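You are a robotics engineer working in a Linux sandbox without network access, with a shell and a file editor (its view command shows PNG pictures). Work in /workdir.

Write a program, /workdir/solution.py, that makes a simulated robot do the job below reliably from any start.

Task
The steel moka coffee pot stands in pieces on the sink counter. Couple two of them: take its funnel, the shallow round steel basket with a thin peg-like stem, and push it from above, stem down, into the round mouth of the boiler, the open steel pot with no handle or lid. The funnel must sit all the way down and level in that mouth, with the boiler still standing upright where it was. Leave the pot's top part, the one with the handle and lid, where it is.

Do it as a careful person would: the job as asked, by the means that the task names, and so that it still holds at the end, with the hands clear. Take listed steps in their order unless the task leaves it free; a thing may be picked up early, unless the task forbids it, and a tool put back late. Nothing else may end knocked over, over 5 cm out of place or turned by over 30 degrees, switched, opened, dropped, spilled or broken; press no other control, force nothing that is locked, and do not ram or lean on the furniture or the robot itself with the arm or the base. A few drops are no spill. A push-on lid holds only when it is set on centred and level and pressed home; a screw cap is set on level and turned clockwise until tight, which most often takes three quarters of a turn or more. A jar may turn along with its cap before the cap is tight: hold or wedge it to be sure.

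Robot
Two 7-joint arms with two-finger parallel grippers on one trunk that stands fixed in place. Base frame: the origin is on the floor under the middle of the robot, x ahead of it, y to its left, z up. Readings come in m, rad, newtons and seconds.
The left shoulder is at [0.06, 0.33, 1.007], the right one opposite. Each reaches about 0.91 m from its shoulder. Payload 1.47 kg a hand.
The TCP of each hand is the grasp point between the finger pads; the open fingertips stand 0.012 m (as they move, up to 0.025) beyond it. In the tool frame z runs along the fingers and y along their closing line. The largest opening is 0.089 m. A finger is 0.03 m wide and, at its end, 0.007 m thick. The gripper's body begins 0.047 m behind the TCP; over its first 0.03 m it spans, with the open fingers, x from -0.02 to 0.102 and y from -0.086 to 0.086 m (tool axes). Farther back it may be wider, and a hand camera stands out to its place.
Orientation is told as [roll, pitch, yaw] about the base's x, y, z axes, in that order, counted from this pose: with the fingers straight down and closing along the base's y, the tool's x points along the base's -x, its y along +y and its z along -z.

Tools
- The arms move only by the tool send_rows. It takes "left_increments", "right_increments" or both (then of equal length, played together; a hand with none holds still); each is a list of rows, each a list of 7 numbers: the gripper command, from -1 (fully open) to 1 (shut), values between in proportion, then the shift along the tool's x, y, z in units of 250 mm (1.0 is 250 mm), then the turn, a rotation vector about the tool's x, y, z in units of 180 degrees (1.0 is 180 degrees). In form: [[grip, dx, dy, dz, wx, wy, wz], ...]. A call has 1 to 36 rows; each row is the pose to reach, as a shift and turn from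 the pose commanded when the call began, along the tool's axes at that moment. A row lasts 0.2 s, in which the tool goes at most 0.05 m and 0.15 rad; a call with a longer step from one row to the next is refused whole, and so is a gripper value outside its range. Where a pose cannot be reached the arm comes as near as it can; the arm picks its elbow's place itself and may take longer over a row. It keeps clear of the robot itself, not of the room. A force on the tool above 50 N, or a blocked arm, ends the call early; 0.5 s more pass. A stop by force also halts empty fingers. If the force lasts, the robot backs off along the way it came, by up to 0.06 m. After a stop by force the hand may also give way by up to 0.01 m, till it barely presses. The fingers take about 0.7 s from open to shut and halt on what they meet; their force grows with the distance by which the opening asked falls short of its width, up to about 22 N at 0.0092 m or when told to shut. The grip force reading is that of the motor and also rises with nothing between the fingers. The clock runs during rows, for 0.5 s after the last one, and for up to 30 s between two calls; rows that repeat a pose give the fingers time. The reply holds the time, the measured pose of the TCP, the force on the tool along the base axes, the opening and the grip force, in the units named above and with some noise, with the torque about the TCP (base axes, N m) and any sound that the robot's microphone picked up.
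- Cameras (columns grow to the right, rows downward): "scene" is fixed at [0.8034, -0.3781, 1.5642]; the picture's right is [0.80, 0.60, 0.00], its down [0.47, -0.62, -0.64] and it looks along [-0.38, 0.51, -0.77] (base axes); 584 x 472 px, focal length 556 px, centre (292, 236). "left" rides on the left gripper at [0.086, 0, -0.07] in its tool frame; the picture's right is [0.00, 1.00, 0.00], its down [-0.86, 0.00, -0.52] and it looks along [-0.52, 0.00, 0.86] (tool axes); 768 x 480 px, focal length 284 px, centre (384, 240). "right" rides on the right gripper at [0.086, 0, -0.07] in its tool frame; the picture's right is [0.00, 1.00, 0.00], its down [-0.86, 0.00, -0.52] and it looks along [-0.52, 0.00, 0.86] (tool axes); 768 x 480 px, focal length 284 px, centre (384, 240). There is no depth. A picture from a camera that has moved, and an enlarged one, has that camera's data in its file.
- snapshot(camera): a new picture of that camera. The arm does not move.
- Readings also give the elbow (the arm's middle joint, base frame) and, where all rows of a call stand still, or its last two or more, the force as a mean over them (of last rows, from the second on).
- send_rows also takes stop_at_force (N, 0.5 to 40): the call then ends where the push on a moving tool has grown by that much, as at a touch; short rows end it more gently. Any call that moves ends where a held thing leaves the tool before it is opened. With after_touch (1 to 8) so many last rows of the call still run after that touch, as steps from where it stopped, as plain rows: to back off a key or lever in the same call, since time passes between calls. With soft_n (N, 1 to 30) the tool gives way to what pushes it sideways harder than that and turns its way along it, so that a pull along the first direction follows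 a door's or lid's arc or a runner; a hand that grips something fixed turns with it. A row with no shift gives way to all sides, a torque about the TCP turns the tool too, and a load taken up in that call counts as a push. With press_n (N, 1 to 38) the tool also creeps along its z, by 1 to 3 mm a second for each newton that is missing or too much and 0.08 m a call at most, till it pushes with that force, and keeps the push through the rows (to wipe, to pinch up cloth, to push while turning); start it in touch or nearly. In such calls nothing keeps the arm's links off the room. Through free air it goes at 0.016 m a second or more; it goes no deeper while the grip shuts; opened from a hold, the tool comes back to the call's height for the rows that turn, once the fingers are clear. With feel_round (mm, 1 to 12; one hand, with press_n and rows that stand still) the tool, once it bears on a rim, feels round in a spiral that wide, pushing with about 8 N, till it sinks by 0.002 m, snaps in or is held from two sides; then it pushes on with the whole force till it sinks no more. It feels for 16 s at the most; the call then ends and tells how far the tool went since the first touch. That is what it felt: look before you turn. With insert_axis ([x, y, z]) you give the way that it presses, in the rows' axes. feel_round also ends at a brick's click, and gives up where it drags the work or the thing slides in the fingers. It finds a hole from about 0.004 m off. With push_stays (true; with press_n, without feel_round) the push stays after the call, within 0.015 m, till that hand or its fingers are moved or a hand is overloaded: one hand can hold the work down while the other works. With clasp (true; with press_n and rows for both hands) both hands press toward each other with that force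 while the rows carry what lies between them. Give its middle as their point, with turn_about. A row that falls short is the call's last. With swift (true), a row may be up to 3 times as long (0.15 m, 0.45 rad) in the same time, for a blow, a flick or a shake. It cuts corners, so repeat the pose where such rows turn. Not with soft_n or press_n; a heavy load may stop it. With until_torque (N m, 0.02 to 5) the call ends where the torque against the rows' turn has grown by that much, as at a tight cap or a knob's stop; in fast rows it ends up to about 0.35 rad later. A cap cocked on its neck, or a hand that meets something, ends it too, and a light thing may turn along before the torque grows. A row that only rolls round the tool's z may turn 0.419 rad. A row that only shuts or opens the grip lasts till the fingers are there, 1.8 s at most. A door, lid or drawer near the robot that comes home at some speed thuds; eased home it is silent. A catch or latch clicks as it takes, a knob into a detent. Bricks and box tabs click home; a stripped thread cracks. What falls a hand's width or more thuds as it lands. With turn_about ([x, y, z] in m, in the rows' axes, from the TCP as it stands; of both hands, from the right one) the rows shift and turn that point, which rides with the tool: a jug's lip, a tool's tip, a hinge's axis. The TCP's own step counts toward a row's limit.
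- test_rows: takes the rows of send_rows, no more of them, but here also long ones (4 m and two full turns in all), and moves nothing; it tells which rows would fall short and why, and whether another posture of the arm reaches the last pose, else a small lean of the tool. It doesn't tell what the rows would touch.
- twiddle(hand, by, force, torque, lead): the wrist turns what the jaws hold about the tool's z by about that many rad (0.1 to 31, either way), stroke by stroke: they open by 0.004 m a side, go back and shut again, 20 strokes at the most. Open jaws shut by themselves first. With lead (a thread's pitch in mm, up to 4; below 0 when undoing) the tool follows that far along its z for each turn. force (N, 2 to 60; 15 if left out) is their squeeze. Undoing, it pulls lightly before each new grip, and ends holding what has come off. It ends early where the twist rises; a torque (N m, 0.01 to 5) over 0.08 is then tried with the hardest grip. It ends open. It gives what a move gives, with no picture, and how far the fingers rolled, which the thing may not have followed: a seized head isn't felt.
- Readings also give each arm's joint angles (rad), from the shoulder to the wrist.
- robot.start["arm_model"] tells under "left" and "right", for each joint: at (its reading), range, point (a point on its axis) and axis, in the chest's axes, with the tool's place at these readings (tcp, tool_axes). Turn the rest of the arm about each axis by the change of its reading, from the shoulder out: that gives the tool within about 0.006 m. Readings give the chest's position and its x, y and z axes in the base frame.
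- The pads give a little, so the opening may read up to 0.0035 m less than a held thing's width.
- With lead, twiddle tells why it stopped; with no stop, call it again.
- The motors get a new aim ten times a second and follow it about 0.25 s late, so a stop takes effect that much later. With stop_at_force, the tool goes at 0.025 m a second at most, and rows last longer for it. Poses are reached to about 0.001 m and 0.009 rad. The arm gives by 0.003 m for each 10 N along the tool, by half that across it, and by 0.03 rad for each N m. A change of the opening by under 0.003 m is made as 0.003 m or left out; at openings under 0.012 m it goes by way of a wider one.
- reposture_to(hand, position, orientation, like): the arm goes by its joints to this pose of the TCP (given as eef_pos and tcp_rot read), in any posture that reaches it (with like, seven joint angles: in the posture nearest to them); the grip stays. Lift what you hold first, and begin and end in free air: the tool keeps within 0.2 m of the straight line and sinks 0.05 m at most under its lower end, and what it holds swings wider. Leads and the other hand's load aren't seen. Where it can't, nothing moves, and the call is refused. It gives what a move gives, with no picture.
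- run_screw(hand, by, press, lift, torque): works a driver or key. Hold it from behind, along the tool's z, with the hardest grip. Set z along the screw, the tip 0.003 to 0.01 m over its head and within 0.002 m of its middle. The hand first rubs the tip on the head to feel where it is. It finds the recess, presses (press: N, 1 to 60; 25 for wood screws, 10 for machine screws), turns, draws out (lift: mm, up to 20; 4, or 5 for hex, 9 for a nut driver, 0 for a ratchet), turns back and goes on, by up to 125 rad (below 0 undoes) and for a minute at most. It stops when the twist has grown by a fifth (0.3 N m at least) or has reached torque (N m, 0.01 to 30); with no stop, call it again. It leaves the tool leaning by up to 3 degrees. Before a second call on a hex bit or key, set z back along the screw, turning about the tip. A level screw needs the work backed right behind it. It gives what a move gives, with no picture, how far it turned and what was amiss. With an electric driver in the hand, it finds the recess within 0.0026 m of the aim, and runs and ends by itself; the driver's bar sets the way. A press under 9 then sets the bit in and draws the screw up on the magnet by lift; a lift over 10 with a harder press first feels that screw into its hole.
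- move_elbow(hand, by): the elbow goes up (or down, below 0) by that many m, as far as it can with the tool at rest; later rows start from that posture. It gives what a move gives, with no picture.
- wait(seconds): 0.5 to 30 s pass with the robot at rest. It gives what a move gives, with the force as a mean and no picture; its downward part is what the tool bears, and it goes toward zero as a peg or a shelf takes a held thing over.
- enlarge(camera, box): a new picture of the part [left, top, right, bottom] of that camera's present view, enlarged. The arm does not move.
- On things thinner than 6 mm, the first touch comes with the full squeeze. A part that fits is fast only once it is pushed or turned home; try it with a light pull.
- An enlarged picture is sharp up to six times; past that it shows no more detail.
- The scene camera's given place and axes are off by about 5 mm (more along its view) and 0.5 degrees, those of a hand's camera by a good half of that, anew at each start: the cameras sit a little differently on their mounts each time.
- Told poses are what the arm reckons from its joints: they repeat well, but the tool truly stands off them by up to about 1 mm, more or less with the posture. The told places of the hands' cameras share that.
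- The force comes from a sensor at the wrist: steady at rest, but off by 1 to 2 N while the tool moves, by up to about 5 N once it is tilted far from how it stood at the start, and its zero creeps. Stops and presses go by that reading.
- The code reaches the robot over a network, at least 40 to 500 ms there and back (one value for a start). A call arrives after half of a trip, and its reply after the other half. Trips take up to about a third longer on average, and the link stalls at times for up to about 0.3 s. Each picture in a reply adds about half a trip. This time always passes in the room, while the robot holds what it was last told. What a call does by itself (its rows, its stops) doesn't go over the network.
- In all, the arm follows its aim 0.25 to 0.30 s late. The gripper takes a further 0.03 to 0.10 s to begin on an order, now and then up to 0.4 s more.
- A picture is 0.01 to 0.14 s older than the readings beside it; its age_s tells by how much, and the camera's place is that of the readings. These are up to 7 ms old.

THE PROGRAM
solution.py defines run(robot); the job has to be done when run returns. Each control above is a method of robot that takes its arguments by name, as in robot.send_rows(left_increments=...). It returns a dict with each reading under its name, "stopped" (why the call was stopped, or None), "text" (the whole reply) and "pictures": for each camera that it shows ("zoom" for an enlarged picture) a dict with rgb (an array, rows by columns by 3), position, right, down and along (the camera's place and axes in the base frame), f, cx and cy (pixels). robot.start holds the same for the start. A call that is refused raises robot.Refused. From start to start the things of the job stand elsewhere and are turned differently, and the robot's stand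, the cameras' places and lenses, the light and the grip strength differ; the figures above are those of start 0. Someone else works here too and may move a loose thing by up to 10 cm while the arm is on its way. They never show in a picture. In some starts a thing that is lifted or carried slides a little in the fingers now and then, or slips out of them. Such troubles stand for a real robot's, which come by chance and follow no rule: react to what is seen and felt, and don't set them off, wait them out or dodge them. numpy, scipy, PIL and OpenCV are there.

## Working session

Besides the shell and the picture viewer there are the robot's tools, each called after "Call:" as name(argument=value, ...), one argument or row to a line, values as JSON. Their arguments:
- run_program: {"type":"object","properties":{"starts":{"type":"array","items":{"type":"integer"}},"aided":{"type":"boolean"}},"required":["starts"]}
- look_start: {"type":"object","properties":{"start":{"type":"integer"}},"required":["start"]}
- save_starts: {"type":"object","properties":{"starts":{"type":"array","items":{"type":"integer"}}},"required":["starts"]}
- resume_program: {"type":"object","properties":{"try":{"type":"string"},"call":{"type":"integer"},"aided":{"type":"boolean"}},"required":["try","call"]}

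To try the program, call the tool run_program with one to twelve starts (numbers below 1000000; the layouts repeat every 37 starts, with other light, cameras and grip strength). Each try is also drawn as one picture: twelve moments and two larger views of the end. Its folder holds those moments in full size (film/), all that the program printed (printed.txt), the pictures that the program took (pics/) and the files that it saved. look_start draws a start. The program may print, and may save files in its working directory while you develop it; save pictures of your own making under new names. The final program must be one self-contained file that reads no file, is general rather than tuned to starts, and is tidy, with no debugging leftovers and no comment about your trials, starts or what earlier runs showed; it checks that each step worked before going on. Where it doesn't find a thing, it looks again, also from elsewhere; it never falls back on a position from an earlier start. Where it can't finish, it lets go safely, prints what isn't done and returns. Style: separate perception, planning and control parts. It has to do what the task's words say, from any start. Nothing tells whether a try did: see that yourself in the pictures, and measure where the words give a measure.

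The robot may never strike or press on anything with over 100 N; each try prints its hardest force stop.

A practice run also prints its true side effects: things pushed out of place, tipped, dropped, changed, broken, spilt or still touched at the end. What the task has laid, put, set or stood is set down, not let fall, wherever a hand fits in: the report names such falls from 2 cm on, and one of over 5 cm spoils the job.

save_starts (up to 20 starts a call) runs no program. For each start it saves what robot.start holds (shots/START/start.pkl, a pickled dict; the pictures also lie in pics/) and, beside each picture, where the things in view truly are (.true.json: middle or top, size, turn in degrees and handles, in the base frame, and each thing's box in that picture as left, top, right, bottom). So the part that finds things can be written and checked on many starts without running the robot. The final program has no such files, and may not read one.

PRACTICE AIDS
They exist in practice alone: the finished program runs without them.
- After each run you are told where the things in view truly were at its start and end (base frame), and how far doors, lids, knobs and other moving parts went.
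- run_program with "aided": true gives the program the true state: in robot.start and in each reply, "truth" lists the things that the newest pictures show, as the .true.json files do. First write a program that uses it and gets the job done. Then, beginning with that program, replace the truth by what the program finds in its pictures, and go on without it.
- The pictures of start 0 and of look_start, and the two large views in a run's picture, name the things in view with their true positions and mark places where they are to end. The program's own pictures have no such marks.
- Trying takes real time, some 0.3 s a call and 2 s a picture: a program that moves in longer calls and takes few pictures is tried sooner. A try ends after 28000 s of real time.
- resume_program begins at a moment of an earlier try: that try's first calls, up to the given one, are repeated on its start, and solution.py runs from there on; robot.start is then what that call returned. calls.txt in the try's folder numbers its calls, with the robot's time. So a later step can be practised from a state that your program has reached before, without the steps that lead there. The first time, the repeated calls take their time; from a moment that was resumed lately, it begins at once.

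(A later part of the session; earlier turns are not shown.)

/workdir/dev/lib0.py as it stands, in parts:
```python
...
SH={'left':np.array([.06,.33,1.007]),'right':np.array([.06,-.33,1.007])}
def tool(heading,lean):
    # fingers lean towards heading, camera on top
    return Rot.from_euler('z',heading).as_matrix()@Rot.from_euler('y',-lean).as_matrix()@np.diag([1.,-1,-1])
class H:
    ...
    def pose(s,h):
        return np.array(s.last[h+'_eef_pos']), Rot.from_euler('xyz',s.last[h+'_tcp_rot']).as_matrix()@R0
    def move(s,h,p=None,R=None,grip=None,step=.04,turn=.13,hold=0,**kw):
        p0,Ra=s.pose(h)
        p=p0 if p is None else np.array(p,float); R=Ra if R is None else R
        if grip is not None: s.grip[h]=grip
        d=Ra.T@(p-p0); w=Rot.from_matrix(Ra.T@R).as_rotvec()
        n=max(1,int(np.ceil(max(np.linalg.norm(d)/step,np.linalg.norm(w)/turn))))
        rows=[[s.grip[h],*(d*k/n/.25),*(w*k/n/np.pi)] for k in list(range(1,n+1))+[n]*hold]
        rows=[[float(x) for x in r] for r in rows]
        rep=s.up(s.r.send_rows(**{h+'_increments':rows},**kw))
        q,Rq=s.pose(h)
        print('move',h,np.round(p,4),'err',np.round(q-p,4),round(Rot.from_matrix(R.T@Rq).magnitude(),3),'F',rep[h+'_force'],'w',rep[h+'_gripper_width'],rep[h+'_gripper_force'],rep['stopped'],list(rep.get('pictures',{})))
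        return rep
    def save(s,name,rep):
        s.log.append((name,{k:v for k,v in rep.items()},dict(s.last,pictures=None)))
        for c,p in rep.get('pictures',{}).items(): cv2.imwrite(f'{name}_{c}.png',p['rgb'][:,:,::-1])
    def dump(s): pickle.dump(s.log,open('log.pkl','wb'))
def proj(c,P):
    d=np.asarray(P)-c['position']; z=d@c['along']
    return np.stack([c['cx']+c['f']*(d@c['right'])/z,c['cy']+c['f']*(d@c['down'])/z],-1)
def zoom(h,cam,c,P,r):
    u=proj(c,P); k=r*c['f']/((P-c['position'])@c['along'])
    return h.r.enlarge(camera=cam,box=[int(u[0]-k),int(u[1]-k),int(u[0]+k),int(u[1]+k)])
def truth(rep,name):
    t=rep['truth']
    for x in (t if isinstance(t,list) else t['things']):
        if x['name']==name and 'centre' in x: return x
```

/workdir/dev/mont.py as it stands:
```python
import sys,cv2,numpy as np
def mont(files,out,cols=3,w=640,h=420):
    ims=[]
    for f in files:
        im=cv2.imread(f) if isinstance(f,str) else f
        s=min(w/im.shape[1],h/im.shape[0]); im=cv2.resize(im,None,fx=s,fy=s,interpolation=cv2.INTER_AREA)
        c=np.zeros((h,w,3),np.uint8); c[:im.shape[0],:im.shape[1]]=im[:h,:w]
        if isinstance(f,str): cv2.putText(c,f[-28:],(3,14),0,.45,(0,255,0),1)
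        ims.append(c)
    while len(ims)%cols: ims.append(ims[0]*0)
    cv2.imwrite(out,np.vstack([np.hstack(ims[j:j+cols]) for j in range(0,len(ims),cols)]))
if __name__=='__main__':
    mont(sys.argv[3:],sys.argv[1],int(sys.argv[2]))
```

View /workdir/out/a.jpg

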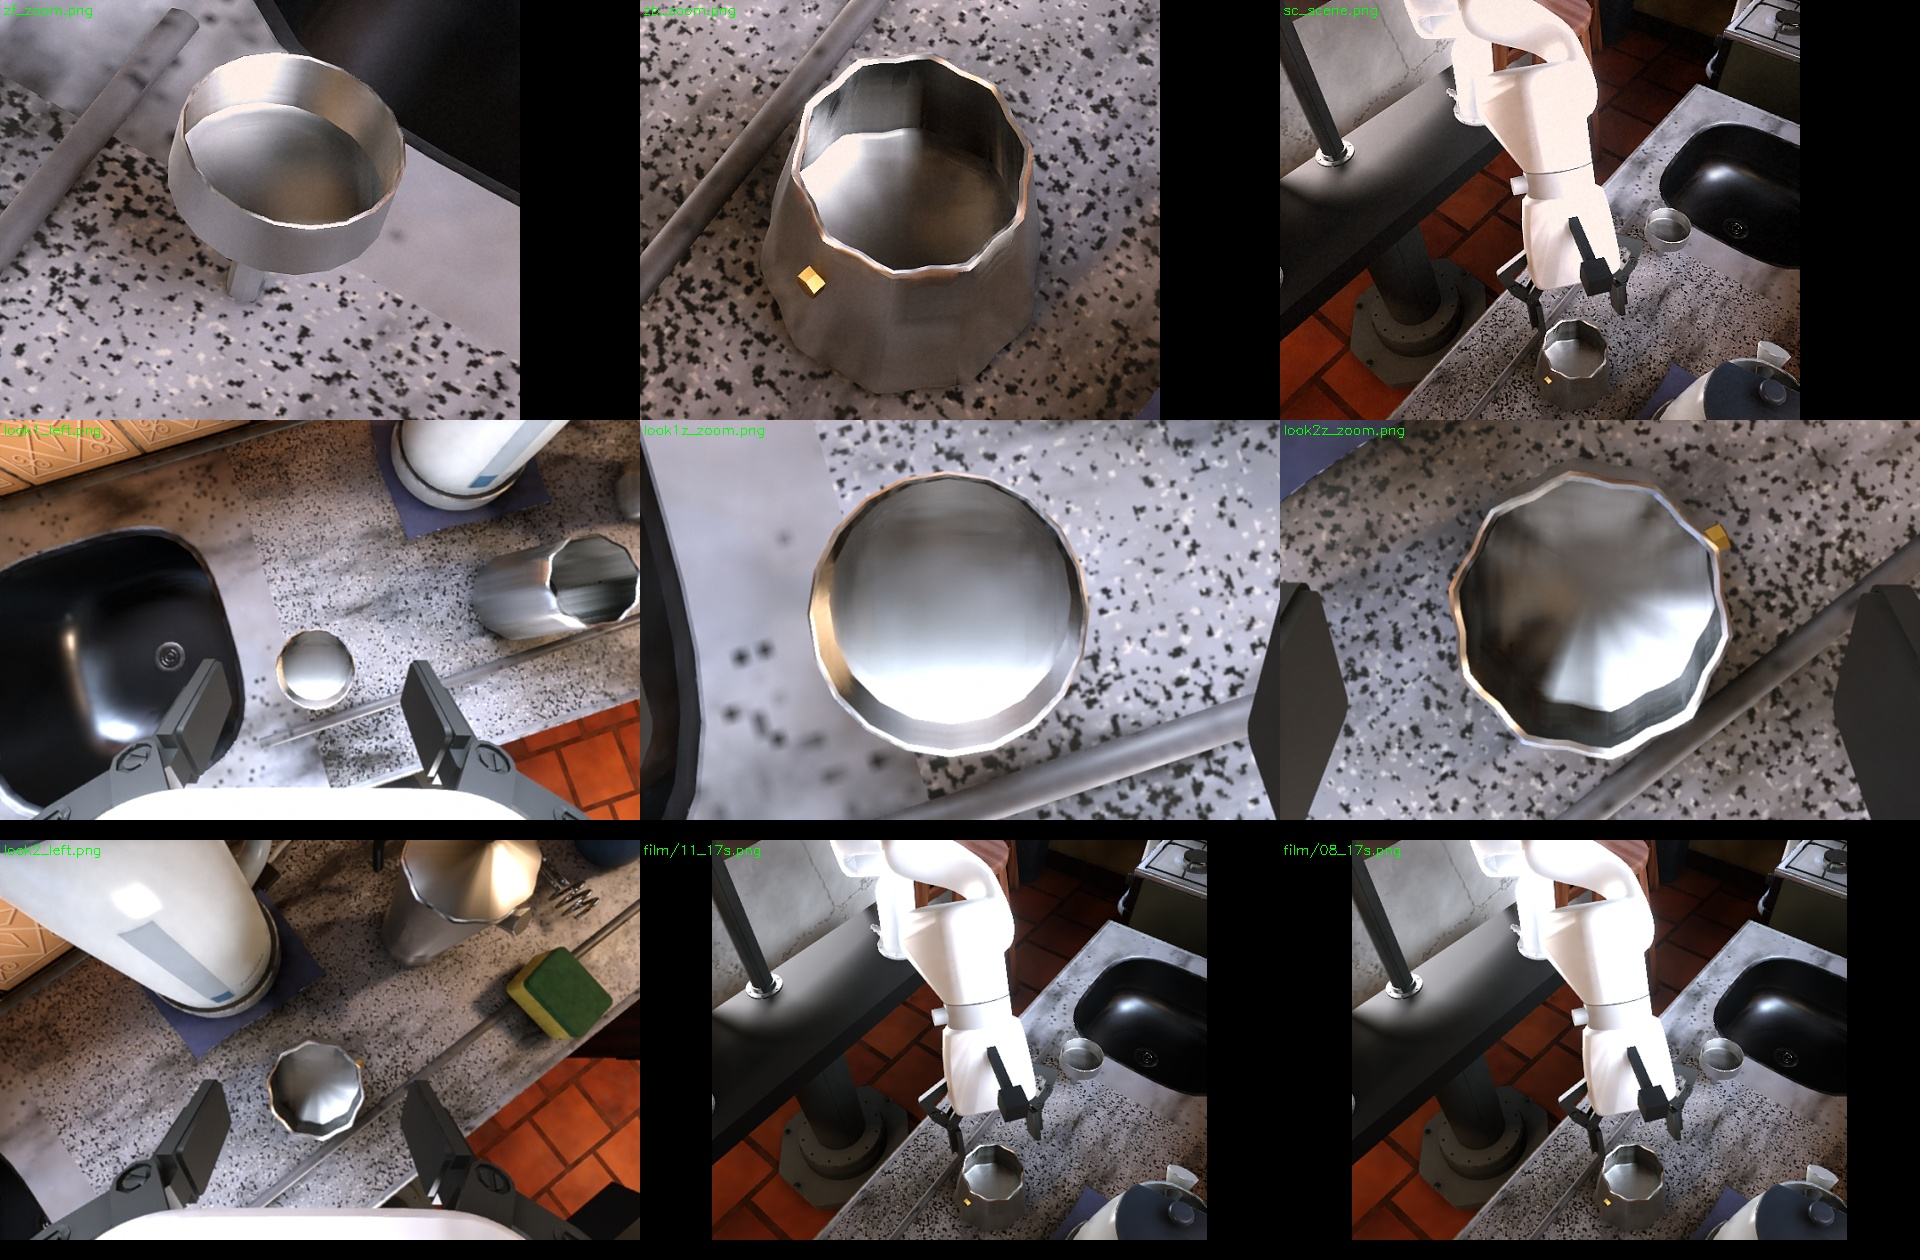

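```bash
cd /workdir; cat > dev/meas.py <<'E'
import pickle,numpy as np,cv2,sys
sys.path.insert(0,'dev')
from lib0 import *
from mont import mont
L={n:r for n,r,_ in pickle.load(open('runs/004_start0/log.pkl','rb'))}
def rect(c,P,half=.06,res=.00015):
    g=np.arange(-half,half,res); X,Y=np.meshgrid(g,-g)
    u=proj(c,np.stack([X+P[0],Y+P[1],X*0+P[2]],-1)).astype(np.float32)-.5
    im=cv2.remap(c['rgb'][:,:,::-1],u[...,0],u[...,1],cv2.INTER_LINEAR)
    return im
def polar(c,P):
    r=np.arange(.028,.050,.0001); a=np.radians(np.arange(0,360,.25)); A,Rr=np.meshgrid(a,r)
    u=proj(c,np.stack([P[0]+Rr*np.cos(A),P[1]+Rr*np.sin(A),A*0+P[2]],-1)).astype(np.float32)-.5
    im=cv2.remap(c['rgb'][:,:,::-1],u[...,0],u[...,1],cv2.INTER_LINEAR)
    for k in range(30,50,2):
        im[(k-28)*10,::8]=(0,255,0); cv2.putText(im,str(k),(0,(k-28)*10),0,.4,(0,0,255),1)
    return im
F=np.array([.673,.134,.936]);B=np.array([.673,-.131,.94])
cv2.imwrite('out/a.png',np.vstack([polar(L['look1z']['pictures']['zoom'],F),polar(L['look2z']['pictures']['zoom'],B),polar(L['zf']['pictures']['zoom'],F),polar(L['zb']['pictures']['zoom'],B)]))
for n in ['look1z','look2z']: print({k:v for k,v in L[n]['pictures']['zoom'].items() if k!='rgb'})
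E
python3 dev/meas.py
```

```text
{'position': array([0.7017, 0.1236, 1.1471]), 'right': array([-0.3052, -0.9523, -0.0016]), 'down': array([-0.95  ,  0.3045, -0.0686]), 'along': array([ 0.0658, -0.0195, -0.9976]), 'f': 1004.0, 'cx': 389.3, 'cy': 24.7, 'age_s': 0.034}
{'position': array([ 0.6968, -0.1489,  1.1477]), 'right': array([-0.6025, -0.7981,  0.0019]), 'down': array([-0.796 ,  0.6007, -0.0745]), 'along': array([ 0.0584, -0.0464, -0.9973]), 'f': 817.6, 'cx': 386.9, 'cy': 60.4, 'age_s': 0.038}
```

View /workdir/out/a.png

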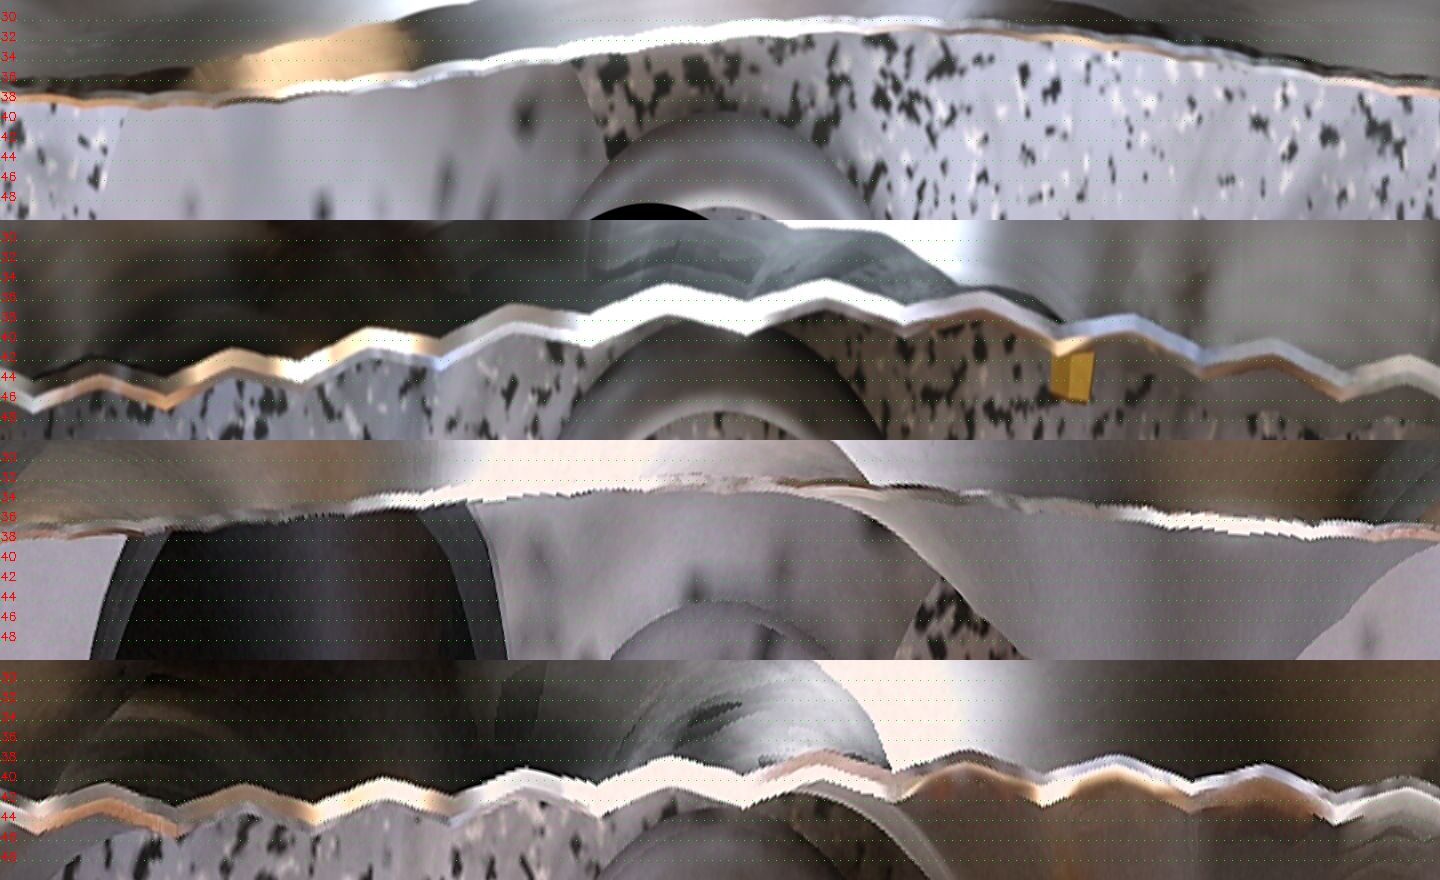

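```bash
cd /workdir; cat > dev/e2.py <<'E'
def run(robot):
    h=H(robot)
    F=np.array(truth(robot.start,'moka funnel')['centre']); B=np.array(truth(robot.start,'moka pot')['centre'])
    sc=robot.start['pictures']['scene']
    a='left'
    r=h.move('right',[.3,-.5,1.15])
    hd=np.arctan2(*(F-SH[a])[1::-1]); lean=np.radians(35)
    p,R=h.pose(a)
    h.move(a,p+[.05,0.05,0],Rot.from_euler('z',np.pi/2).as_matrix()@R)
    h.move(a,[F[0],F[1],1.04],tool(hd,lean))
    def shots(n,P):
        r=robot.snapshot(camera=a); h.save(n,r); print(n,truth(r,'moka funnel'),truth(r,'moka pot'))
        h.save(n+'s',zoom(h,'scene',sc,np.array(P),.08))
    zg=.936-.014+.0233
    h.move(a,[F[0],F[1],zg],tool(hd,lean),step=.02,hold=1); shots('pre',[F[0],F[1],.93])
    h.move(a,grip=1); shots('grip',[F[0],F[1],.93])
    h.move(a,[F[0],F[1],zg+.11],step=.02); shots('lift',[F[0],F[1],1.03])
    hd=np.arctan2(*(B-SH[a])[1::-1])
    h.move(a,[B[0],B[1],zg+.11],tool(hd,lean),step=.03); shots('over',[B[0],B[1],.99])
    h.move(a,[B[0],B[1],zg+.04],tool(hd,lean),step=.02); shots('in',[B[0],B[1],.95])
    r=h.move(a,[B[0],B[1],zg],tool(hd,lean),step=.003,stop_at_force=3); print(r['text']); shots('down',[B[0],B[1],.95])
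    r=h.move(a,grip=-1); print(r['text'][:700]); shots('rel',[B[0],B[1],.95])
    h.move(a,[B[0],B[1],1.02],step=.02);  shots('up',[B[0],B[1],.95])
    h.move(a,grip=1)
    h.move(a,[B[0],B[1],.96])
    r=h.move(a,[B[0],B[1],.925],step=.003,stop_at_force=8); shots('push',[B[0],B[1],.95])
    h.move(a,[B[0],B[1],1.04],step=.02); h.move(a,grip=-1); shots('end',[B[0],B[1],.95])
    h.dump()
E
cat dev/lib0.py dev/e2.py > solution.py
```

```text
(no output)
```

Call:
run_program(
  starts=[0],
  aided=true,
)

```text
start 0: the program ran to its end; ended at 47 s after 36 calls; force stops 0; side effects: none; picture: runs/005_start0/film.png
truly, at the start (base frame, m): moka funnel middle [0.673, 0.134, 0.893], turned -71.0 degrees; moka pot top [0.673, -0.131, 0.854], turned -10.0 degrees; moka pot middle [0.673, -0.131, 0.895], turned -10.0 degrees
truly, at the end (base frame, m): moka funnel middle [0.672, 0.13, 0.893], turned -73.0 degrees; moka pot top [0.667, -0.131, 0.854], turned -12.0 degrees; moka pot middle [0.667, -0.131, 0.895], turned -12.0 degrees; kettle lid middle [0.884, -0.128, 1.065], turned to -0.0 degrees (shut 0.0, open 82.0); electric kettle middle [0.889, -0.155, 0.966], turned -80.0 degrees; moka lid middle [0.75, -0.35, 0.976], turned to -0.0 degrees (shut 0.0, open 100.0); kettle base middle [0.882, -0.124, 0.862], turned -80.0 degrees; moka top middle [0.775, -0.35, 0.909], turned 0.0 degrees; blue cloth middle [0.88, -0.125, 0.851], its own corners [[0.777, -0.225, 0.851], [0.974, -0.23, 0.851], [0.98, -0.032, 0.853], [0.783, -0.026, 0.851]], 100% lying open; kettle switch middle [0.902, -0.227, 0.889], turned to 0.0 degrees (shut 0.0, open 14.0); sponge middle [0.581, -0.429, 0.87]; kettle base cord middle [0.959, -0.338, 0.876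]; immersion heater middle [0.748, -0.53, 0.867], turned 180.0 degrees; coffee bean jar lid middle [0.56, -0.81, 0.964], turned -90.0 degrees
truly, parts that move: kettle lid turns from 0 (shut) to 82 (open) degrees: -0 at the start, -0 to -0 on the way, -0 at the end; kettle switch turns from 0 (shut) to 14 (open) degrees: 0 at the start, 0 to 0 on the way, 0 at the end; moka lid turns from 0 (shut) to 100 (open) degrees: -0 at the start, -0 to -0 on the way, -0 at the end
1 0.0 None []
clock: 32.7
left_eef_pos: [0.6731, -0.131, 0.9465]
left_tcp_rot: [-0.002, 0.611, 2.494]
left_force: [0.4, -0.4, 3.7]
left_mean force: [0.38, -0.28, 3.27]
left_moment: [0.13, 0.02, 0.08]
left_gripper_width: 0.0911
left_gripper_force: 0.0
left_joint angles: [0.848, 0.702, -0.271, 1.379, 0.318, 0.482, -0.19]
left_elbow: [0.221, 0.168, 1.1979]
right_eef_pos: [0.3003, -0.4999, 1.1496]
right_tcp_rot: [0.0, -0.002, -0.004]
right_force: [-0.1, 0.0, -0.1]
right_mean force: [-0.18, -0.03, -0.1]
right_moment: [0.0, -0.02, 0.01]
right_gripper_width: 0.0888
right_gripper_force: 0.1
right_joint angles: [1.004, -1.107, -0.656, 1.95, -0.679, 2.086, -2.845]
right_elbow: [-0.044, -0.5529, 1.175]
left joints a
rel {'name': 'moka funnel', 'centre': [0.672, 0.13, 0.893], 'size': [0.072, 0.072, 0.086], 'yaw': -73.0, 'tilt': 0, 'foot_top_z': [0.85, 0.936]} {'name': 'moka pot', 'centre': [0.669, -0.131, 0.895], 'size': [0.109, 0.109, 0.09], 'yaw': -12.0, 'tilt': 0, 'foot_top_z': [0.85, 0.94]}
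move left [ 0.673 -0.131  1.02 ] err [-0.0006  0.     -0.0005] 0.002 F [-0.5, -0.2, 1.6] w 0.0884 0.1 None []
up {'name': 'moka funnel', 'centre': [0.672, 0.13, 0.893], 'size': [0.072, 0.072, 0.086], 'yaw': -73.0, 'tilt': 0, 'foot_top_z': [0.85, 0.936]} {'name': 'moka pot', 'centre': [0.667, -0.131, 0.895], 'size': [0.109, 0.109, 0.09], 'yaw': -12.0, 'tilt': 0, 'foot_top_z': [0.85, 0.94]}
move left [ 0.6724 -0.131   1.0195] err [ 0.0001 -0.0003 -0.0012] 0.0 F [-0.4, -0.5, 1.0] w 0.0 18.4 None []
move left [ 0.673 -0.131  0.96 ] err [-0.0005  0.0001 -0.0002] 0.002 F [-0.3, -0.2, 1.3] w 0.0 16.9 None []
move left [ 0.673 -0.131  0.925] err [0.0004 0.     0.0007] 0.002 F [-0.5, -0.4, 1.4] w 0.0 17.6 None []
push {'name': 'moka funnel', 'centre': [0.672, 0.13, 0.893], 'size': [0.072, 0.072, 0.086], 'yaw': -73.0, 'tilt': 0, 'foot_top_z': [0.85, 0.936]} {'name': 'moka pot', 'centre': [0.667, -0.131, 0.895], 'size': [0.109, 0.109, 0.09], 'yaw': -12.0, 'tilt': 0, 'foot_top_z': [0.85, 0.94]}
move left [ 0.673 -0.131  1.04 ] err [ 0.      0.0003 -0.0006] 0.002 F [-0.1, -0.3, 0.9] w 0.0 17.9 None []
move left [ 0.673  -0.1307  1.0394] err [ 0.0003 -0.0002  0.0005] 0.002 F [-0.4, -0.3, 1.2] w 0.0888 0.1 None []
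end {'name': 'moka funnel', 'centre': [0.672, 0.13, 0.893], 'size': [0.072, 0.072, 0.086], 'yaw': -73.0, 'tilt': 0, 'foot_top_z': [0.85, 0.936]} {'name': 'moka pot', 'centre': [0.667, -0.131, 0.895], 'size': [0.109, 0.109, 0.09], 'yaw': -12.0, 'tilt': 0, 'foot_top_z': [0.85, 0.94]}
```

```bash
cd /workdir/runs/005_start0; grep -E "^(move|pre|grip|lift|over)" printed.txt | head -12 | cut -c1-200; python3 ../../dev/mont.py ../../out/a.jpg 3 pre_left.png grip_left.png lift_left.png pres_zoom.png grips_zoom.png downs_zoom.png
```

```text
move right [ 0.3  -0.5   1.15] err [ 0.0003  0.0001 -0.0004] 0.004 F [-0.2, 0.7, -0.3] w 0.0888 0.0 None []
move left [0.4038 0.2185 1.1264] err [ 0.0001 -0.0005  0.0001] 0.003 F [-0.5, -0.2, 0.0] w 0.0888 0.0 None []
move left [0.673 0.134 1.04 ] err [0.0001 0.0003 0.0007] 0.003 F [0.2, -0.6, 0.9] w 0.0888 0.0 None []
move left [0.673  0.134  0.9453] err [-0.0002 -0.0006  0.0003] 0.005 F [-0.1, -0.5, 1.4] w 0.0888 0.0 None []
pre {'name': 'moka funnel', 'centre': [0.673, 0.134, 0.893], 'size': [0.072, 0.072, 0.086], 'yaw': -71.0, 'tilt': 0, 'foot_top_z': [0.85, 0.936]} {'name': 'moka pot', 'centre': [0.673, -0.131, 0.895],
move left [0.6728 0.1334 0.9456] err [0.0004 0.0002 0.0003] 0.008 F [0.1, -0.5, 1.2] w 0.0712 21.8 None []
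grip {'name': 'moka funnel', 'centre': [0.673, 0.133, 0.893], 'size': [0.072, 0.072, 0.086], 'yaw': -71.0, 'tilt': 1, 'foot_top_z': [0.849, 0.937]} {'name': 'moka pot', 'centre': [0.673, -0.131, 0.895
move left [0.673  0.134  1.0553] err [-0.0001  0.0004 -0.0216] 0.003 F [0.2, -0.3, 0.9] w 0.0 15.5 stopped in row 5 (left hand): the held thing left the tool; the commanded pose is now the measured on
lift {'name': 'moka funnel', 'centre': [0.672, 0.13, 0.893], 'size': [0.072, 0.072, 0.086], 'yaw': -73.0, 'tilt': 0, 'foot_top_z': [0.85, 0.936]} {'name': 'moka pot', 'centre': [0.673, -0.131, 0.895],
move left [ 0.673  -0.131   1.0553] err [ 0.0001 -0.0002 -0.0005] 0.005 F [-0.6, -0.5, 1.0] w 0.0 15.9 None []
over {'name': 'moka funnel', 'centre': [0.672, 0.13, 0.893], 'size': [0.072, 0.072, 0.086], 'yaw': -73.0, 'tilt': 0, 'foot_top_z': [0.85, 0.936]} {'name': 'moka pot', 'centre': [0.673, -0.131, 0.895],
move left [ 0.673  -0.131   0.9853] err [0.0007 0.0004 0.0002] 0.008 F [-0.4, -0.2, 1.4] w 0.0 15.9 None []
```

View /workdir/out/a.jpg

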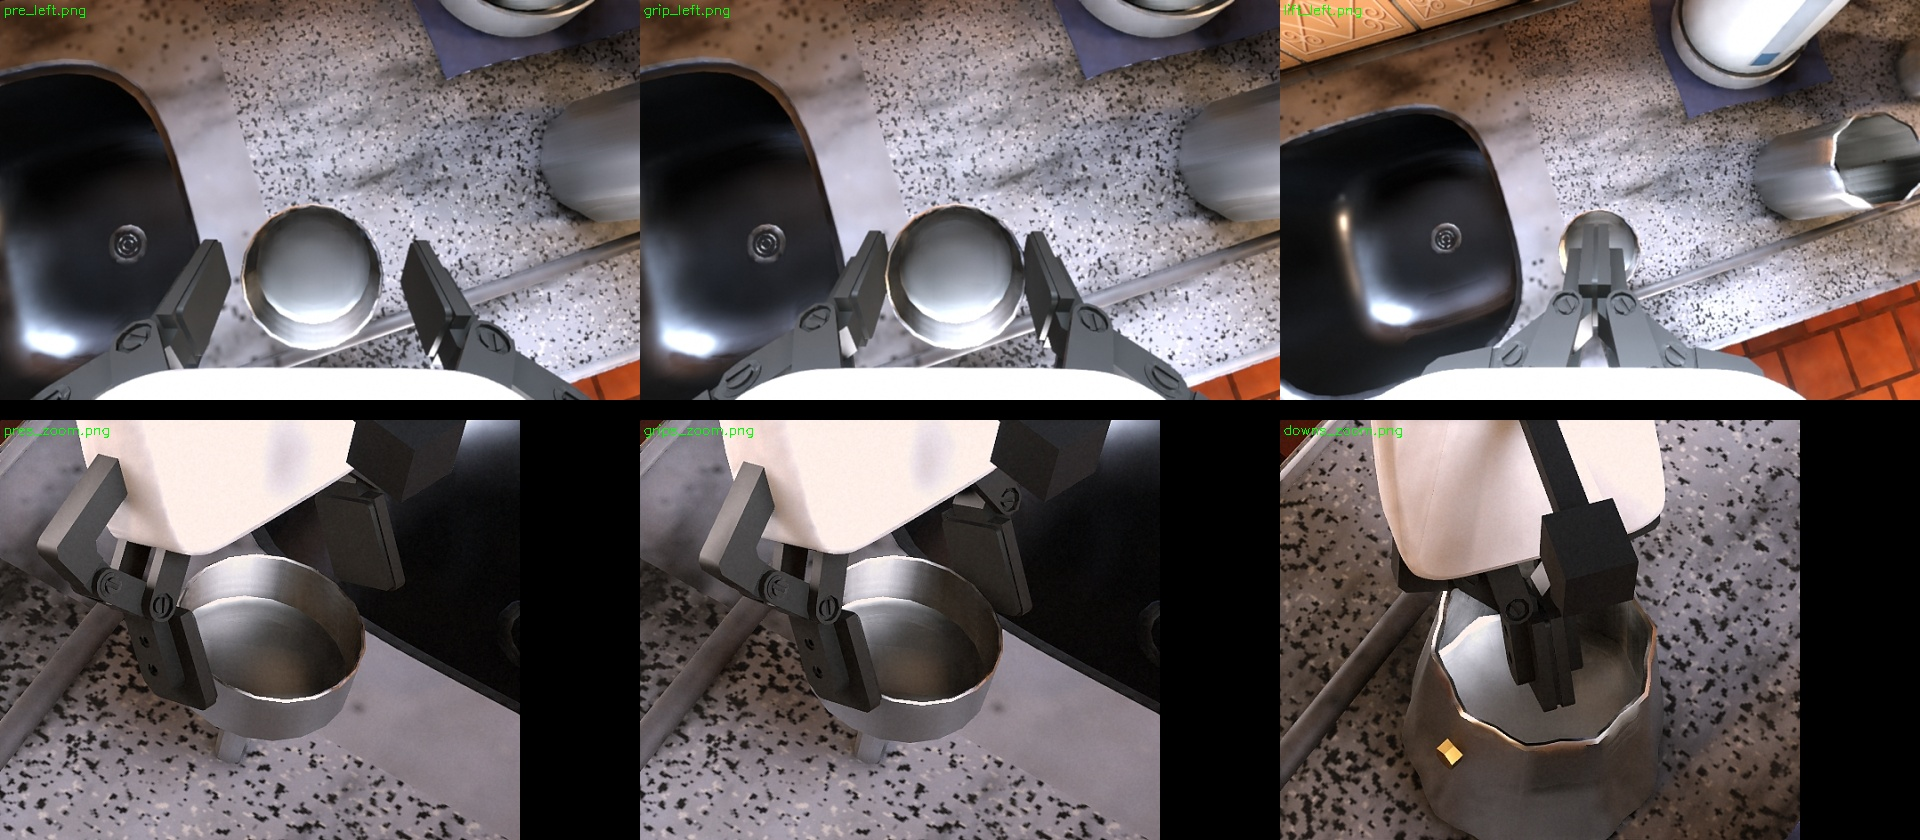

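```bash
cd /workdir; cat runs/005_start0/calls.txt | cut -c1-200 | head -14; cat > dev/e3.py <<'E'
def run(robot):
    h=H(robot)
    F=np.array(truth(robot.start,'moka funnel')['centre']); B=np.array(truth(robot.start,'moka pot')['centre'])
    sc=robot.start['pictures']['scene']
    a='left'
    r=h.move('right',[.3,-.5,1.15])
    hd=np.arctan2(*(F-SH[a])[1::-1]); lean=np.radians(35)
    p,R=h.pose(a)
    h.move(a,p+[.05,0.05,0],Rot.from_euler('z',np.pi/2).as_matrix()@R)
    h.move(a,[F[0],F[1],1.04],tool(hd,lean))
    def T(r):
        t=truth(r,'moka funnel'); print('    ',t['centre'],t['tilt'],t['yaw']); return np.array(t['centre'])
    for ov in [.026,.022,.018,.014]:
        print('OV',ov)
        zg=.936-ov+.0233
        F=T(robot.snapshot(camera=a))
        h.move(a,[F[0],F[1],zg],tool(hd,lean),step=.02,hold=1)
        T(h.move(a,grip=1))
        for dz in [.003,.01,.03,.1,.005]:
            r=h.move(a,[F[0],F[1],zg+dz],step=.02); T(r)
            if r['stopped']: break
        h.move(a,[F[0],F[1],zg],step=.003)
        T(h.move(a,grip=-1))
        h.move(a,[F[0],F[1],1.0],step=.02)
E
cat dev/lib0.py dev/e3.py > solution.py
```

```text
1 2.7 s send_rows
2 6.0 s send_rows
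3 9.0 s send_rows
4 11.0 s send_rows
5 11.2 s snapshot
6 11.6 s enlarge
7 13.6 s send_rows
8 13.8 s snapshot
9 14.2 s enlarge
10 16.2 s send_rows
11 16.4 s snapshot
12 16.8 s enlarge
13 19.6 s send_rows
14 19.9 s snapshot
```

Call:
run_program(
  starts=[0],
  aided=true,
)

```text
start 0: the program ran to its end; ended at 69 s after 46 calls; force stops 0; side effects: moka funnel is still touched; picture: runs/006_start0/film.png
truly, at the start (base frame, m): moka funnel middle [0.673, 0.134, 0.893], turned -71.0 degrees; moka pot top [0.673, -0.131, 0.854], turned -10.0 degrees; moka pot middle [0.673, -0.131, 0.895], turned -10.0 degrees
truly, at the end (base frame, m): moka funnel middle [0.666, 0.134, 0.95], turned -85.0 degrees; moka pot top [0.673, -0.131, 0.854], turned -10.0 degrees; moka pot middle [0.673, -0.131, 0.895], turned -10.0 degrees; kettle lid middle [0.884, -0.128, 1.065], turned to -0.0 degrees (shut 0.0, open 82.0); electric kettle middle [0.889, -0.155, 0.966], turned -80.0 degrees; kettle base middle [0.882, -0.124, 0.862], turned -80.0 degrees; blue cloth middle [0.88, -0.125, 0.851], its own corners [[0.777, -0.225, 0.851], [0.974, -0.23, 0.851], [0.98, -0.032, 0.853], [0.783, -0.026, 0.851]], 100% lying open; sponge middle [0.581, -0.429, 0.87]; kettle switch middle [0.902, -0.227, 0.889], turned to 0.0 degrees (shut 0.0, open 14.0); coffee bean jar lid middle [0.56, -0.81, 0.964], turned -90.0 degrees
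truly, parts that move: kettle lid turns from 0 (shut) to 82 (open) degrees: -0 at the start, -0 to -0 on the way, -0 at the end; kettle switch turns from 0 (shut) to 14 (open) degrees: 0 at the start, 0 to 0 on the way, 0 at the end
 -0.0001  0.0002] 0.0 F [0.0, -0.3, 1.1] w 0.0668 22.2 None []
     [0.673, 0.131, 0.893] 1 -85.0
move left [0.674  0.132  0.9443] err [ 0.      0.0002 -0.0002] 0.0 F [0.1, -0.5, 0.7] w 0.0668 22.0 None []
     [0.674, 0.132, 0.896] 1 -85.0
move left [0.674  0.132  0.9513] err [ 0.0006 -0.0004  0.0003] 0.002 F [-0.2, -0.6, 0.5] w 0.0668 21.8 None []
     [0.674, 0.131, 0.903] 1 -85.0
move left [0.674  0.132  0.9713] err [-0.0001  0.0002 -0.0008] 0.002 F [-0.1, -0.4, 0.6] w 0.0668 21.6 None []
     [0.674, 0.132, 0.923] 1 -85.0
move left [0.674  0.132  1.0413] err [0.0001 0.0003 0.0004] 0.002 F [0.2, -0.1, 0.6] w 0.0668 21.6 None []
     [0.674, 0.132, 0.994] 1 -85.0
move left [0.674  0.132  0.9463] err [-0.0006 -0.0001  0.0003] 0.002 F [-0.2, -0.6, 0.8] w 0.0668 21.3 None []
     [0.673, 0.132, 0.898] 1 -85.0
move left [0.674  0.132  0.9413] err [ 0.0007 -0.0007  0.0002] 0.0 F [0.1, -0.3, 0.7] w 0.0668 22.1 None []
move left [0.6747 0.1313 0.9415] err [-0.0001  0.     -0.0003] 0.001 F [0.2, -0.5, 1.0] w 0.0888 0.1 None []
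     [0.674, 0.132, 0.893] 0 -85.0
move left [0.674 0.132 1.   ] err [-0.0004  0.0006  0.    ] 0.002 F [0.1, -0.4, 0.5] w 0.0888 0.0 None []
OV 0.014
     [0.674, 0.132, 0.893] 0 -85.0
move left [0.674  0.132  0.9453] err [ 0.0002 -0.0004 -0.0002] 0.008 F [0.1, -0.5, 1.0] w 0.0888 0.0 None []
move left [0.6742 0.1316 0.9451] err [0.0002 0.     0.0004] 0.002 F [0.4, -0.4, 1.0] w 0.0664 22.1 None []
     [0.674, 0.131, 0.893] 0 -85.0
move left [0.674  0.132  0.9483] err [-0.0005  0.0005 -0.0004] 0.002 F [0.0, -0.4, 1.3] w 0.0664 21.7 None []
     [0.674, 0.132, 0.895] 0 -85.0
move left [0.674  0.132  0.9553] err [ 0.0004 -0.0002  0.0006] 0.002 F [0.2, -0.2, 0.4] w 0.0664 21.7 None []
     [0.674, 0.131, 0.903] 0 -85.0
move left [0.674  0.132  0.9753] err [-0.0004 -0.0002 -0.0001] 0.003 F [0.1, -0.6, 1.0] w 0.0659 1.3 None []
     [0.675, 0.13, 0.904] 4 -85.0
move left [0.674  0.132  1.0453] err [-0.0002  0.0001 -0.0651] 0.003 F [0.3, -0.4, 1.0] w 0.0 16.5 stopped in row 1 (left hand): the held thing left the tool; the commanded pose is now the measured one []
     [0.677, 0.126, 0.893] 3 -85.0
move left [0.674  0.132  0.9453] err [ 0.0004 -0.0003 -0.0001] 0.003 F [0.2, -0.5, 1.2] w 0.0 16.7 None []
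move left [0.6744 0.1317 0.9452] err [-0.0001  0.0002 -0.0008] 0.0 F [0.3, -0.5, 1.1] w 0.0911 0.0 None []
     [0.666, 0.133, 0.893] 3 -85.0
move left [0.674 0.132 1.   ] err [-0.0003  0.0006  0.0011] 0.0 F [0.4, -0.3, 0.5] w 0.0911 0.0 None []
```

```bash
cd /workdir; cut -c1-150 runs/006_start0/printed.txt | sed 's/err \[[^]]*\]//' 
```

```text
move right [ 0.3  -0.5   1.15]  0.004 F [-0.2, 1.1, -0.5] w 0.0888 0.0 None []
move left [0.4038 0.2185 1.1264]  0.002 F [0.0, 0.1, -0.1] w 0.0888 0.0 None []
move left [0.673 0.134 1.04 ]  0.005 F [0.1, -0.4, 1.2] w 0.0888 0.1 None []
OV 0.026
     [0.673, 0.134, 0.893] 0 -71.0
move left [0.673  0.134  0.9333]  0.006 F [0.0, -0.5, 1.2] w 0.0888 0.1 None []
move left [0.673  0.1346 0.9333]  0.0 F [0.1, -0.4, 1.1] w 0.0712 21.8 None []
     [0.673, 0.134, 0.893] 1 -71.0
move left [0.673  0.134  0.9363]  0.0 F [0.0, -0.4, 0.9] w 0.0712 21.9 None []
     [0.673, 0.133, 0.895] 1 -71.0
move left [0.673  0.134  0.9433]  0.0 F [-0.1, -0.4, 0.9] w 0.0712 22.0 None []
     [0.673, 0.132, 0.902] 1 -71.0
move left [0.673  0.134  0.9633]  0.0 F [0.3, -0.5, 0.7] w 0.0712 22.2 None []
     [0.673, 0.134, 0.923] 1 -71.0
move left [0.673  0.134  1.0333]  0.0 F [0.1, -0.4, 0.7] w 0.0712 21.7 None []
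     [0.673, 0.133, 0.994] 1 -71.0
move left [0.673  0.134  0.9383]  0.0 F [0.2, -0.3, 0.8] w 0.0708 21.3 None []
     [0.674, 0.133, 0.896] 1 -73.0
move left [0.673  0.134  0.9333]  0.002 F [0.1, -0.2, 3.4] w 0.0708 21.1 None []
move left [0.6727 0.1338 0.934 ]  0.0 F [0.0, -0.5, 1.0] w 0.0888 0.0 None []
     [0.674, 0.133, 0.893] 0 -73.0
move left [0.673 0.134 1.   ]  0.002 F [0.1, -0.4, 1.0] w 0.0888 0.1 None []
OV 0.022
     [0.674, 0.133, 0.893] 0 -73.0
move left [0.674  0.133  0.9373]  0.002 F [0.2, -0.3, 1.1] w 0.0888 0.0 None []
move left [0.6739 0.1328 0.9382]  0.0 F [0.1, -0.5, 0.9] w 0.0708 21.6 None []
     [0.674, 0.132, 0.893] 1 -74.0
move left [0.674  0.133  0.9403]  0.001 F [0.2, -0.5, 0.7] w 0.0708 22.1 None []
     [0.673, 0.133, 0.895] 1 -74.0
move left [0.674  0.133  0.9473]  0.0 F [0.3, -0.3, 0.6] w 0.0708 22.3 None []
     [0.673, 0.133, 0.902] 1 -74.0
move left [0.674  0.133  0.9673]  0.001 F [0.1, -0.5, 0.9] w 0.0703 0.0 None []
     [0.674, 0.133, 0.901] 1 -75.0
move left [0.674  0.133  1.0373]  0.001 F [0.2, -0.5, 0.7] w 0.0685 21.5 None []
     [0.673, 0.132, 0.974] 1 -76.0
move left [0.674  0.133  0.9423]  0.021 F [-0.2, -0.3, 15.7] w 0.0685 21.5 None []
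     [0.675, 0.131, 0.893] 3 -76.0
move left [0.674  0.133  0.9373]  0.007 F [1.4, -0.9, 16.1] w 0.0664 19.3 None []
move left [0.6749 0.1324 0.9387]  0.003 F [0.1, -0.4, 1.3] w 0.0888 0.1 None []
     [0.672, 0.132, 0.893] 1 -85.0
move left [0.674 0.133 1.   ]  0.025 F [0.2, -0.2, 1.1] w 0.0888 0.0 None []
OV 0.018
     [0.674, 0.132, 0.893] 1 -85.0
move left [0.674  0.132  0.9413]  0.004 F [0.0, -0.5, 1.1] w 0.0888 0.0 None []
move left [0.6733 0.1316 0.9409]  0.0 F [0.0, -0.3, 1.1] w 0.0668 22.2 None []
     [0.673, 0.131, 0.893] 1 -85.0
move left [0.674  0.132  0.9443]  0.0 F [0.1, -0.5, 0.7] w 0.0668 22.0 None []
     [0.674, 0.132, 0.896] 1 -85.0
move left [0.674  0.132  0.9513]  0.002 F [-0.2, -0.6, 0.5] w 0.0668 21.8 None []
     [0.674, 0.131, 0.903] 1 -85.0
move left [0.674  0.132  0.9713]  0.002 F [-0.1, -0.4, 0.6] w 0.0668 21.6 None []
     [0.674, 0.132, 0.923] 1 -85.0
move left [0.674  0.132  1.0413]  0.002 F [0.2, -0.1, 0.6] w 0.0668 21.6 None []
     [0.674, 0.132, 0.994] 1 -85.0
move left [0.674  0.132  0.9463]  0.002 F [-0.2, -0.6, 0.8] w 0.0668 21.3 None []
     [0.673, 0.132, 0.898] 1 -85.0
move left [0.674  0.132  0.9413]  0.0 F [0.1, -0.3, 0.7] w 0.0668 22.1 None []
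move left [0.6747 0.1313 0.9415]  0.001 F [0.2, -0.5, 1.0] w 0.0888 0.1 None []
     [0.674, 0.132, 0.893] 0 -85.0
move left [0.674 0.132 1.   ]  0.002 F [0.1, -0.4, 0.5] w 0.0888 0.0 None []
OV 0.014
     [0.674, 0.132, 0.893] 0 -85.0
move left [0.674  0.132  0.9453]  0.008 F [0.1, -0.5, 1.0] w 0.0888 0.0 None []
move left [0.6742 0.1316 0.9451]  0.002 F [0.4, -0.4, 1.0] w 0.0664 22.1 None []
     [0.674, 0.131, 0.893] 0 -85.0
move left [0.674  0.132  0.9483]  0.002 F [0.0, -0.4, 1.3] w 0.0664 21.7 None []
     [0.674, 0.132, 0.895] 0 -85.0
move left [0.674  0.132  0.9553]  0.002 F [0.2, -0.2, 0.4] w 0.0664 21.7 None []
     [0.674, 0.131, 0.903] 0 -85.0
move left [0.674  0.132  0.9753]  0.003 F [0.1, -0.6, 1.0] w 0.0659 1.3 None []
     [0.675, 0.13, 0.904] 4 -85.0
move left [0.674  0.132  1.0453]  0.003 F [0.3, -0.4, 1.0] w 0.0 16.5 stopped in row 1 (left hand): the held thing left t
     [0.677, 0.126, 0.893] 3 -85.0
move left [0.674  0.132  0.9453]  0.003 F [0.2, -0.5, 1.2] w 0.0 16.7 None []
move left [0.6744 0.1317 0.9452]  0.0 F [0.3, -0.5, 1.1] w 0.0911 0.0 None []
     [0.666, 0.133, 0.893] 3 -85.0
move left [0.674 0.132 1.   ]  0.0 F [0.4, -0.3, 0.5] w 0.0911 0.0 None []
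```

```bash
cd /workdir; cat > dev/e4.py <<'E'
def run(robot):
    h=H(robot)
    F=np.array(truth(robot.start,'moka funnel')['centre']); B=np.array(truth(robot.start,'moka pot')['centre'])
    sc=robot.start['pictures']['scene']
    a='left'
    r=h.move('right',[.3,-.5,1.15])
    hd=np.arctan2(*(F-SH[a])[1::-1]); lean=np.radians(35)
    p,R=h.pose(a)
    h.move(a,p+[.05,0.05,0],Rot.from_euler('z',np.pi/2).as_matrix()@R)
    h.move(a,[F[0],F[1],1.04],tool(hd,lean))
    def T(r):
        t=truth(r,'moka funnel'); b=truth(r,'moka pot'); print('    ',t['centre'],t['tilt'],t['yaw'],b and (b['centre'],b['tilt'],b['yaw'])); return np.array(t['centre'])
    def shots(n,P):
        r=robot.snapshot(camera=a); h.save(n,r); T(r)
        h.save(n+'s',zoom(h,'scene',sc,np.array(P),.08))
    F=T(robot.snapshot(camera=a))
    zg=.936-.026+.0233
    h.move(a,[F[0],F[1],zg],tool(hd,lean),step=.02,hold=1)
    T(h.move(a,grip=1))
    r=h.move(a,[F[0],F[1],zg+.125],step=.02); shots('lift',[F[0],F[1],1.03])
    B=np.array(truth(robot.snapshot(camera='scene'),'moka pot')['centre'])
    hd=np.arctan2(*(B-SH[a])[1::-1])
    f=T(h.move(a,[B[0],B[1],zg+.125],tool(hd,lean),step=.03))
    p=h.pose(a)[0]; off=p-f
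    h.move(a,np.array([B[0],B[1],.93])+off,tool(hd,lean),step=.02); shots('in',[B[0],B[1],.95])
    r=h.move(a,np.array([B[0],B[1],.893])+off,tool(hd,lean),step=.003,stop_at_force=3); shots('down',[B[0],B[1],.95])
    h.move(a,h.pose(a)[0]+[0,0,.001])
    r=h.move(a,grip=-1); print(r['text'][-200:]); shots('rel',[B[0],B[1],.95])
    h.move(a,[B[0],B[1],1.02],step=.02)
    h.move(a,grip=1)
    h.move(a,[B[0],B[1],.975])
    r=h.move(a,[B[0],B[1],.925],step=.003,stop_at_force=8); shots('push',[B[0],B[1],.95])
    h.move(a,[B[0],B[1],1.04],step=.02); h.move(a,grip=-1); shots('end',[B[0],B[1],.95])
    h.dump()
E
sed -i "s/'err',np.round(q-p,4),round(Rot.from_matrix(R.T@Rq).magnitude(),3),/'at',np.round(q,4),/; s/print('move',h,np.round(p,4),/print(h[0],/; s/rep\['stopped'\],list(rep.get('pictures',{})))/(rep['stopped'] or '')[:70])/" dev/lib0.py
cat dev/lib0.py dev/e4.py > solution.py; echo "import atexit" >/dev/null
```

```text
(no output)
```

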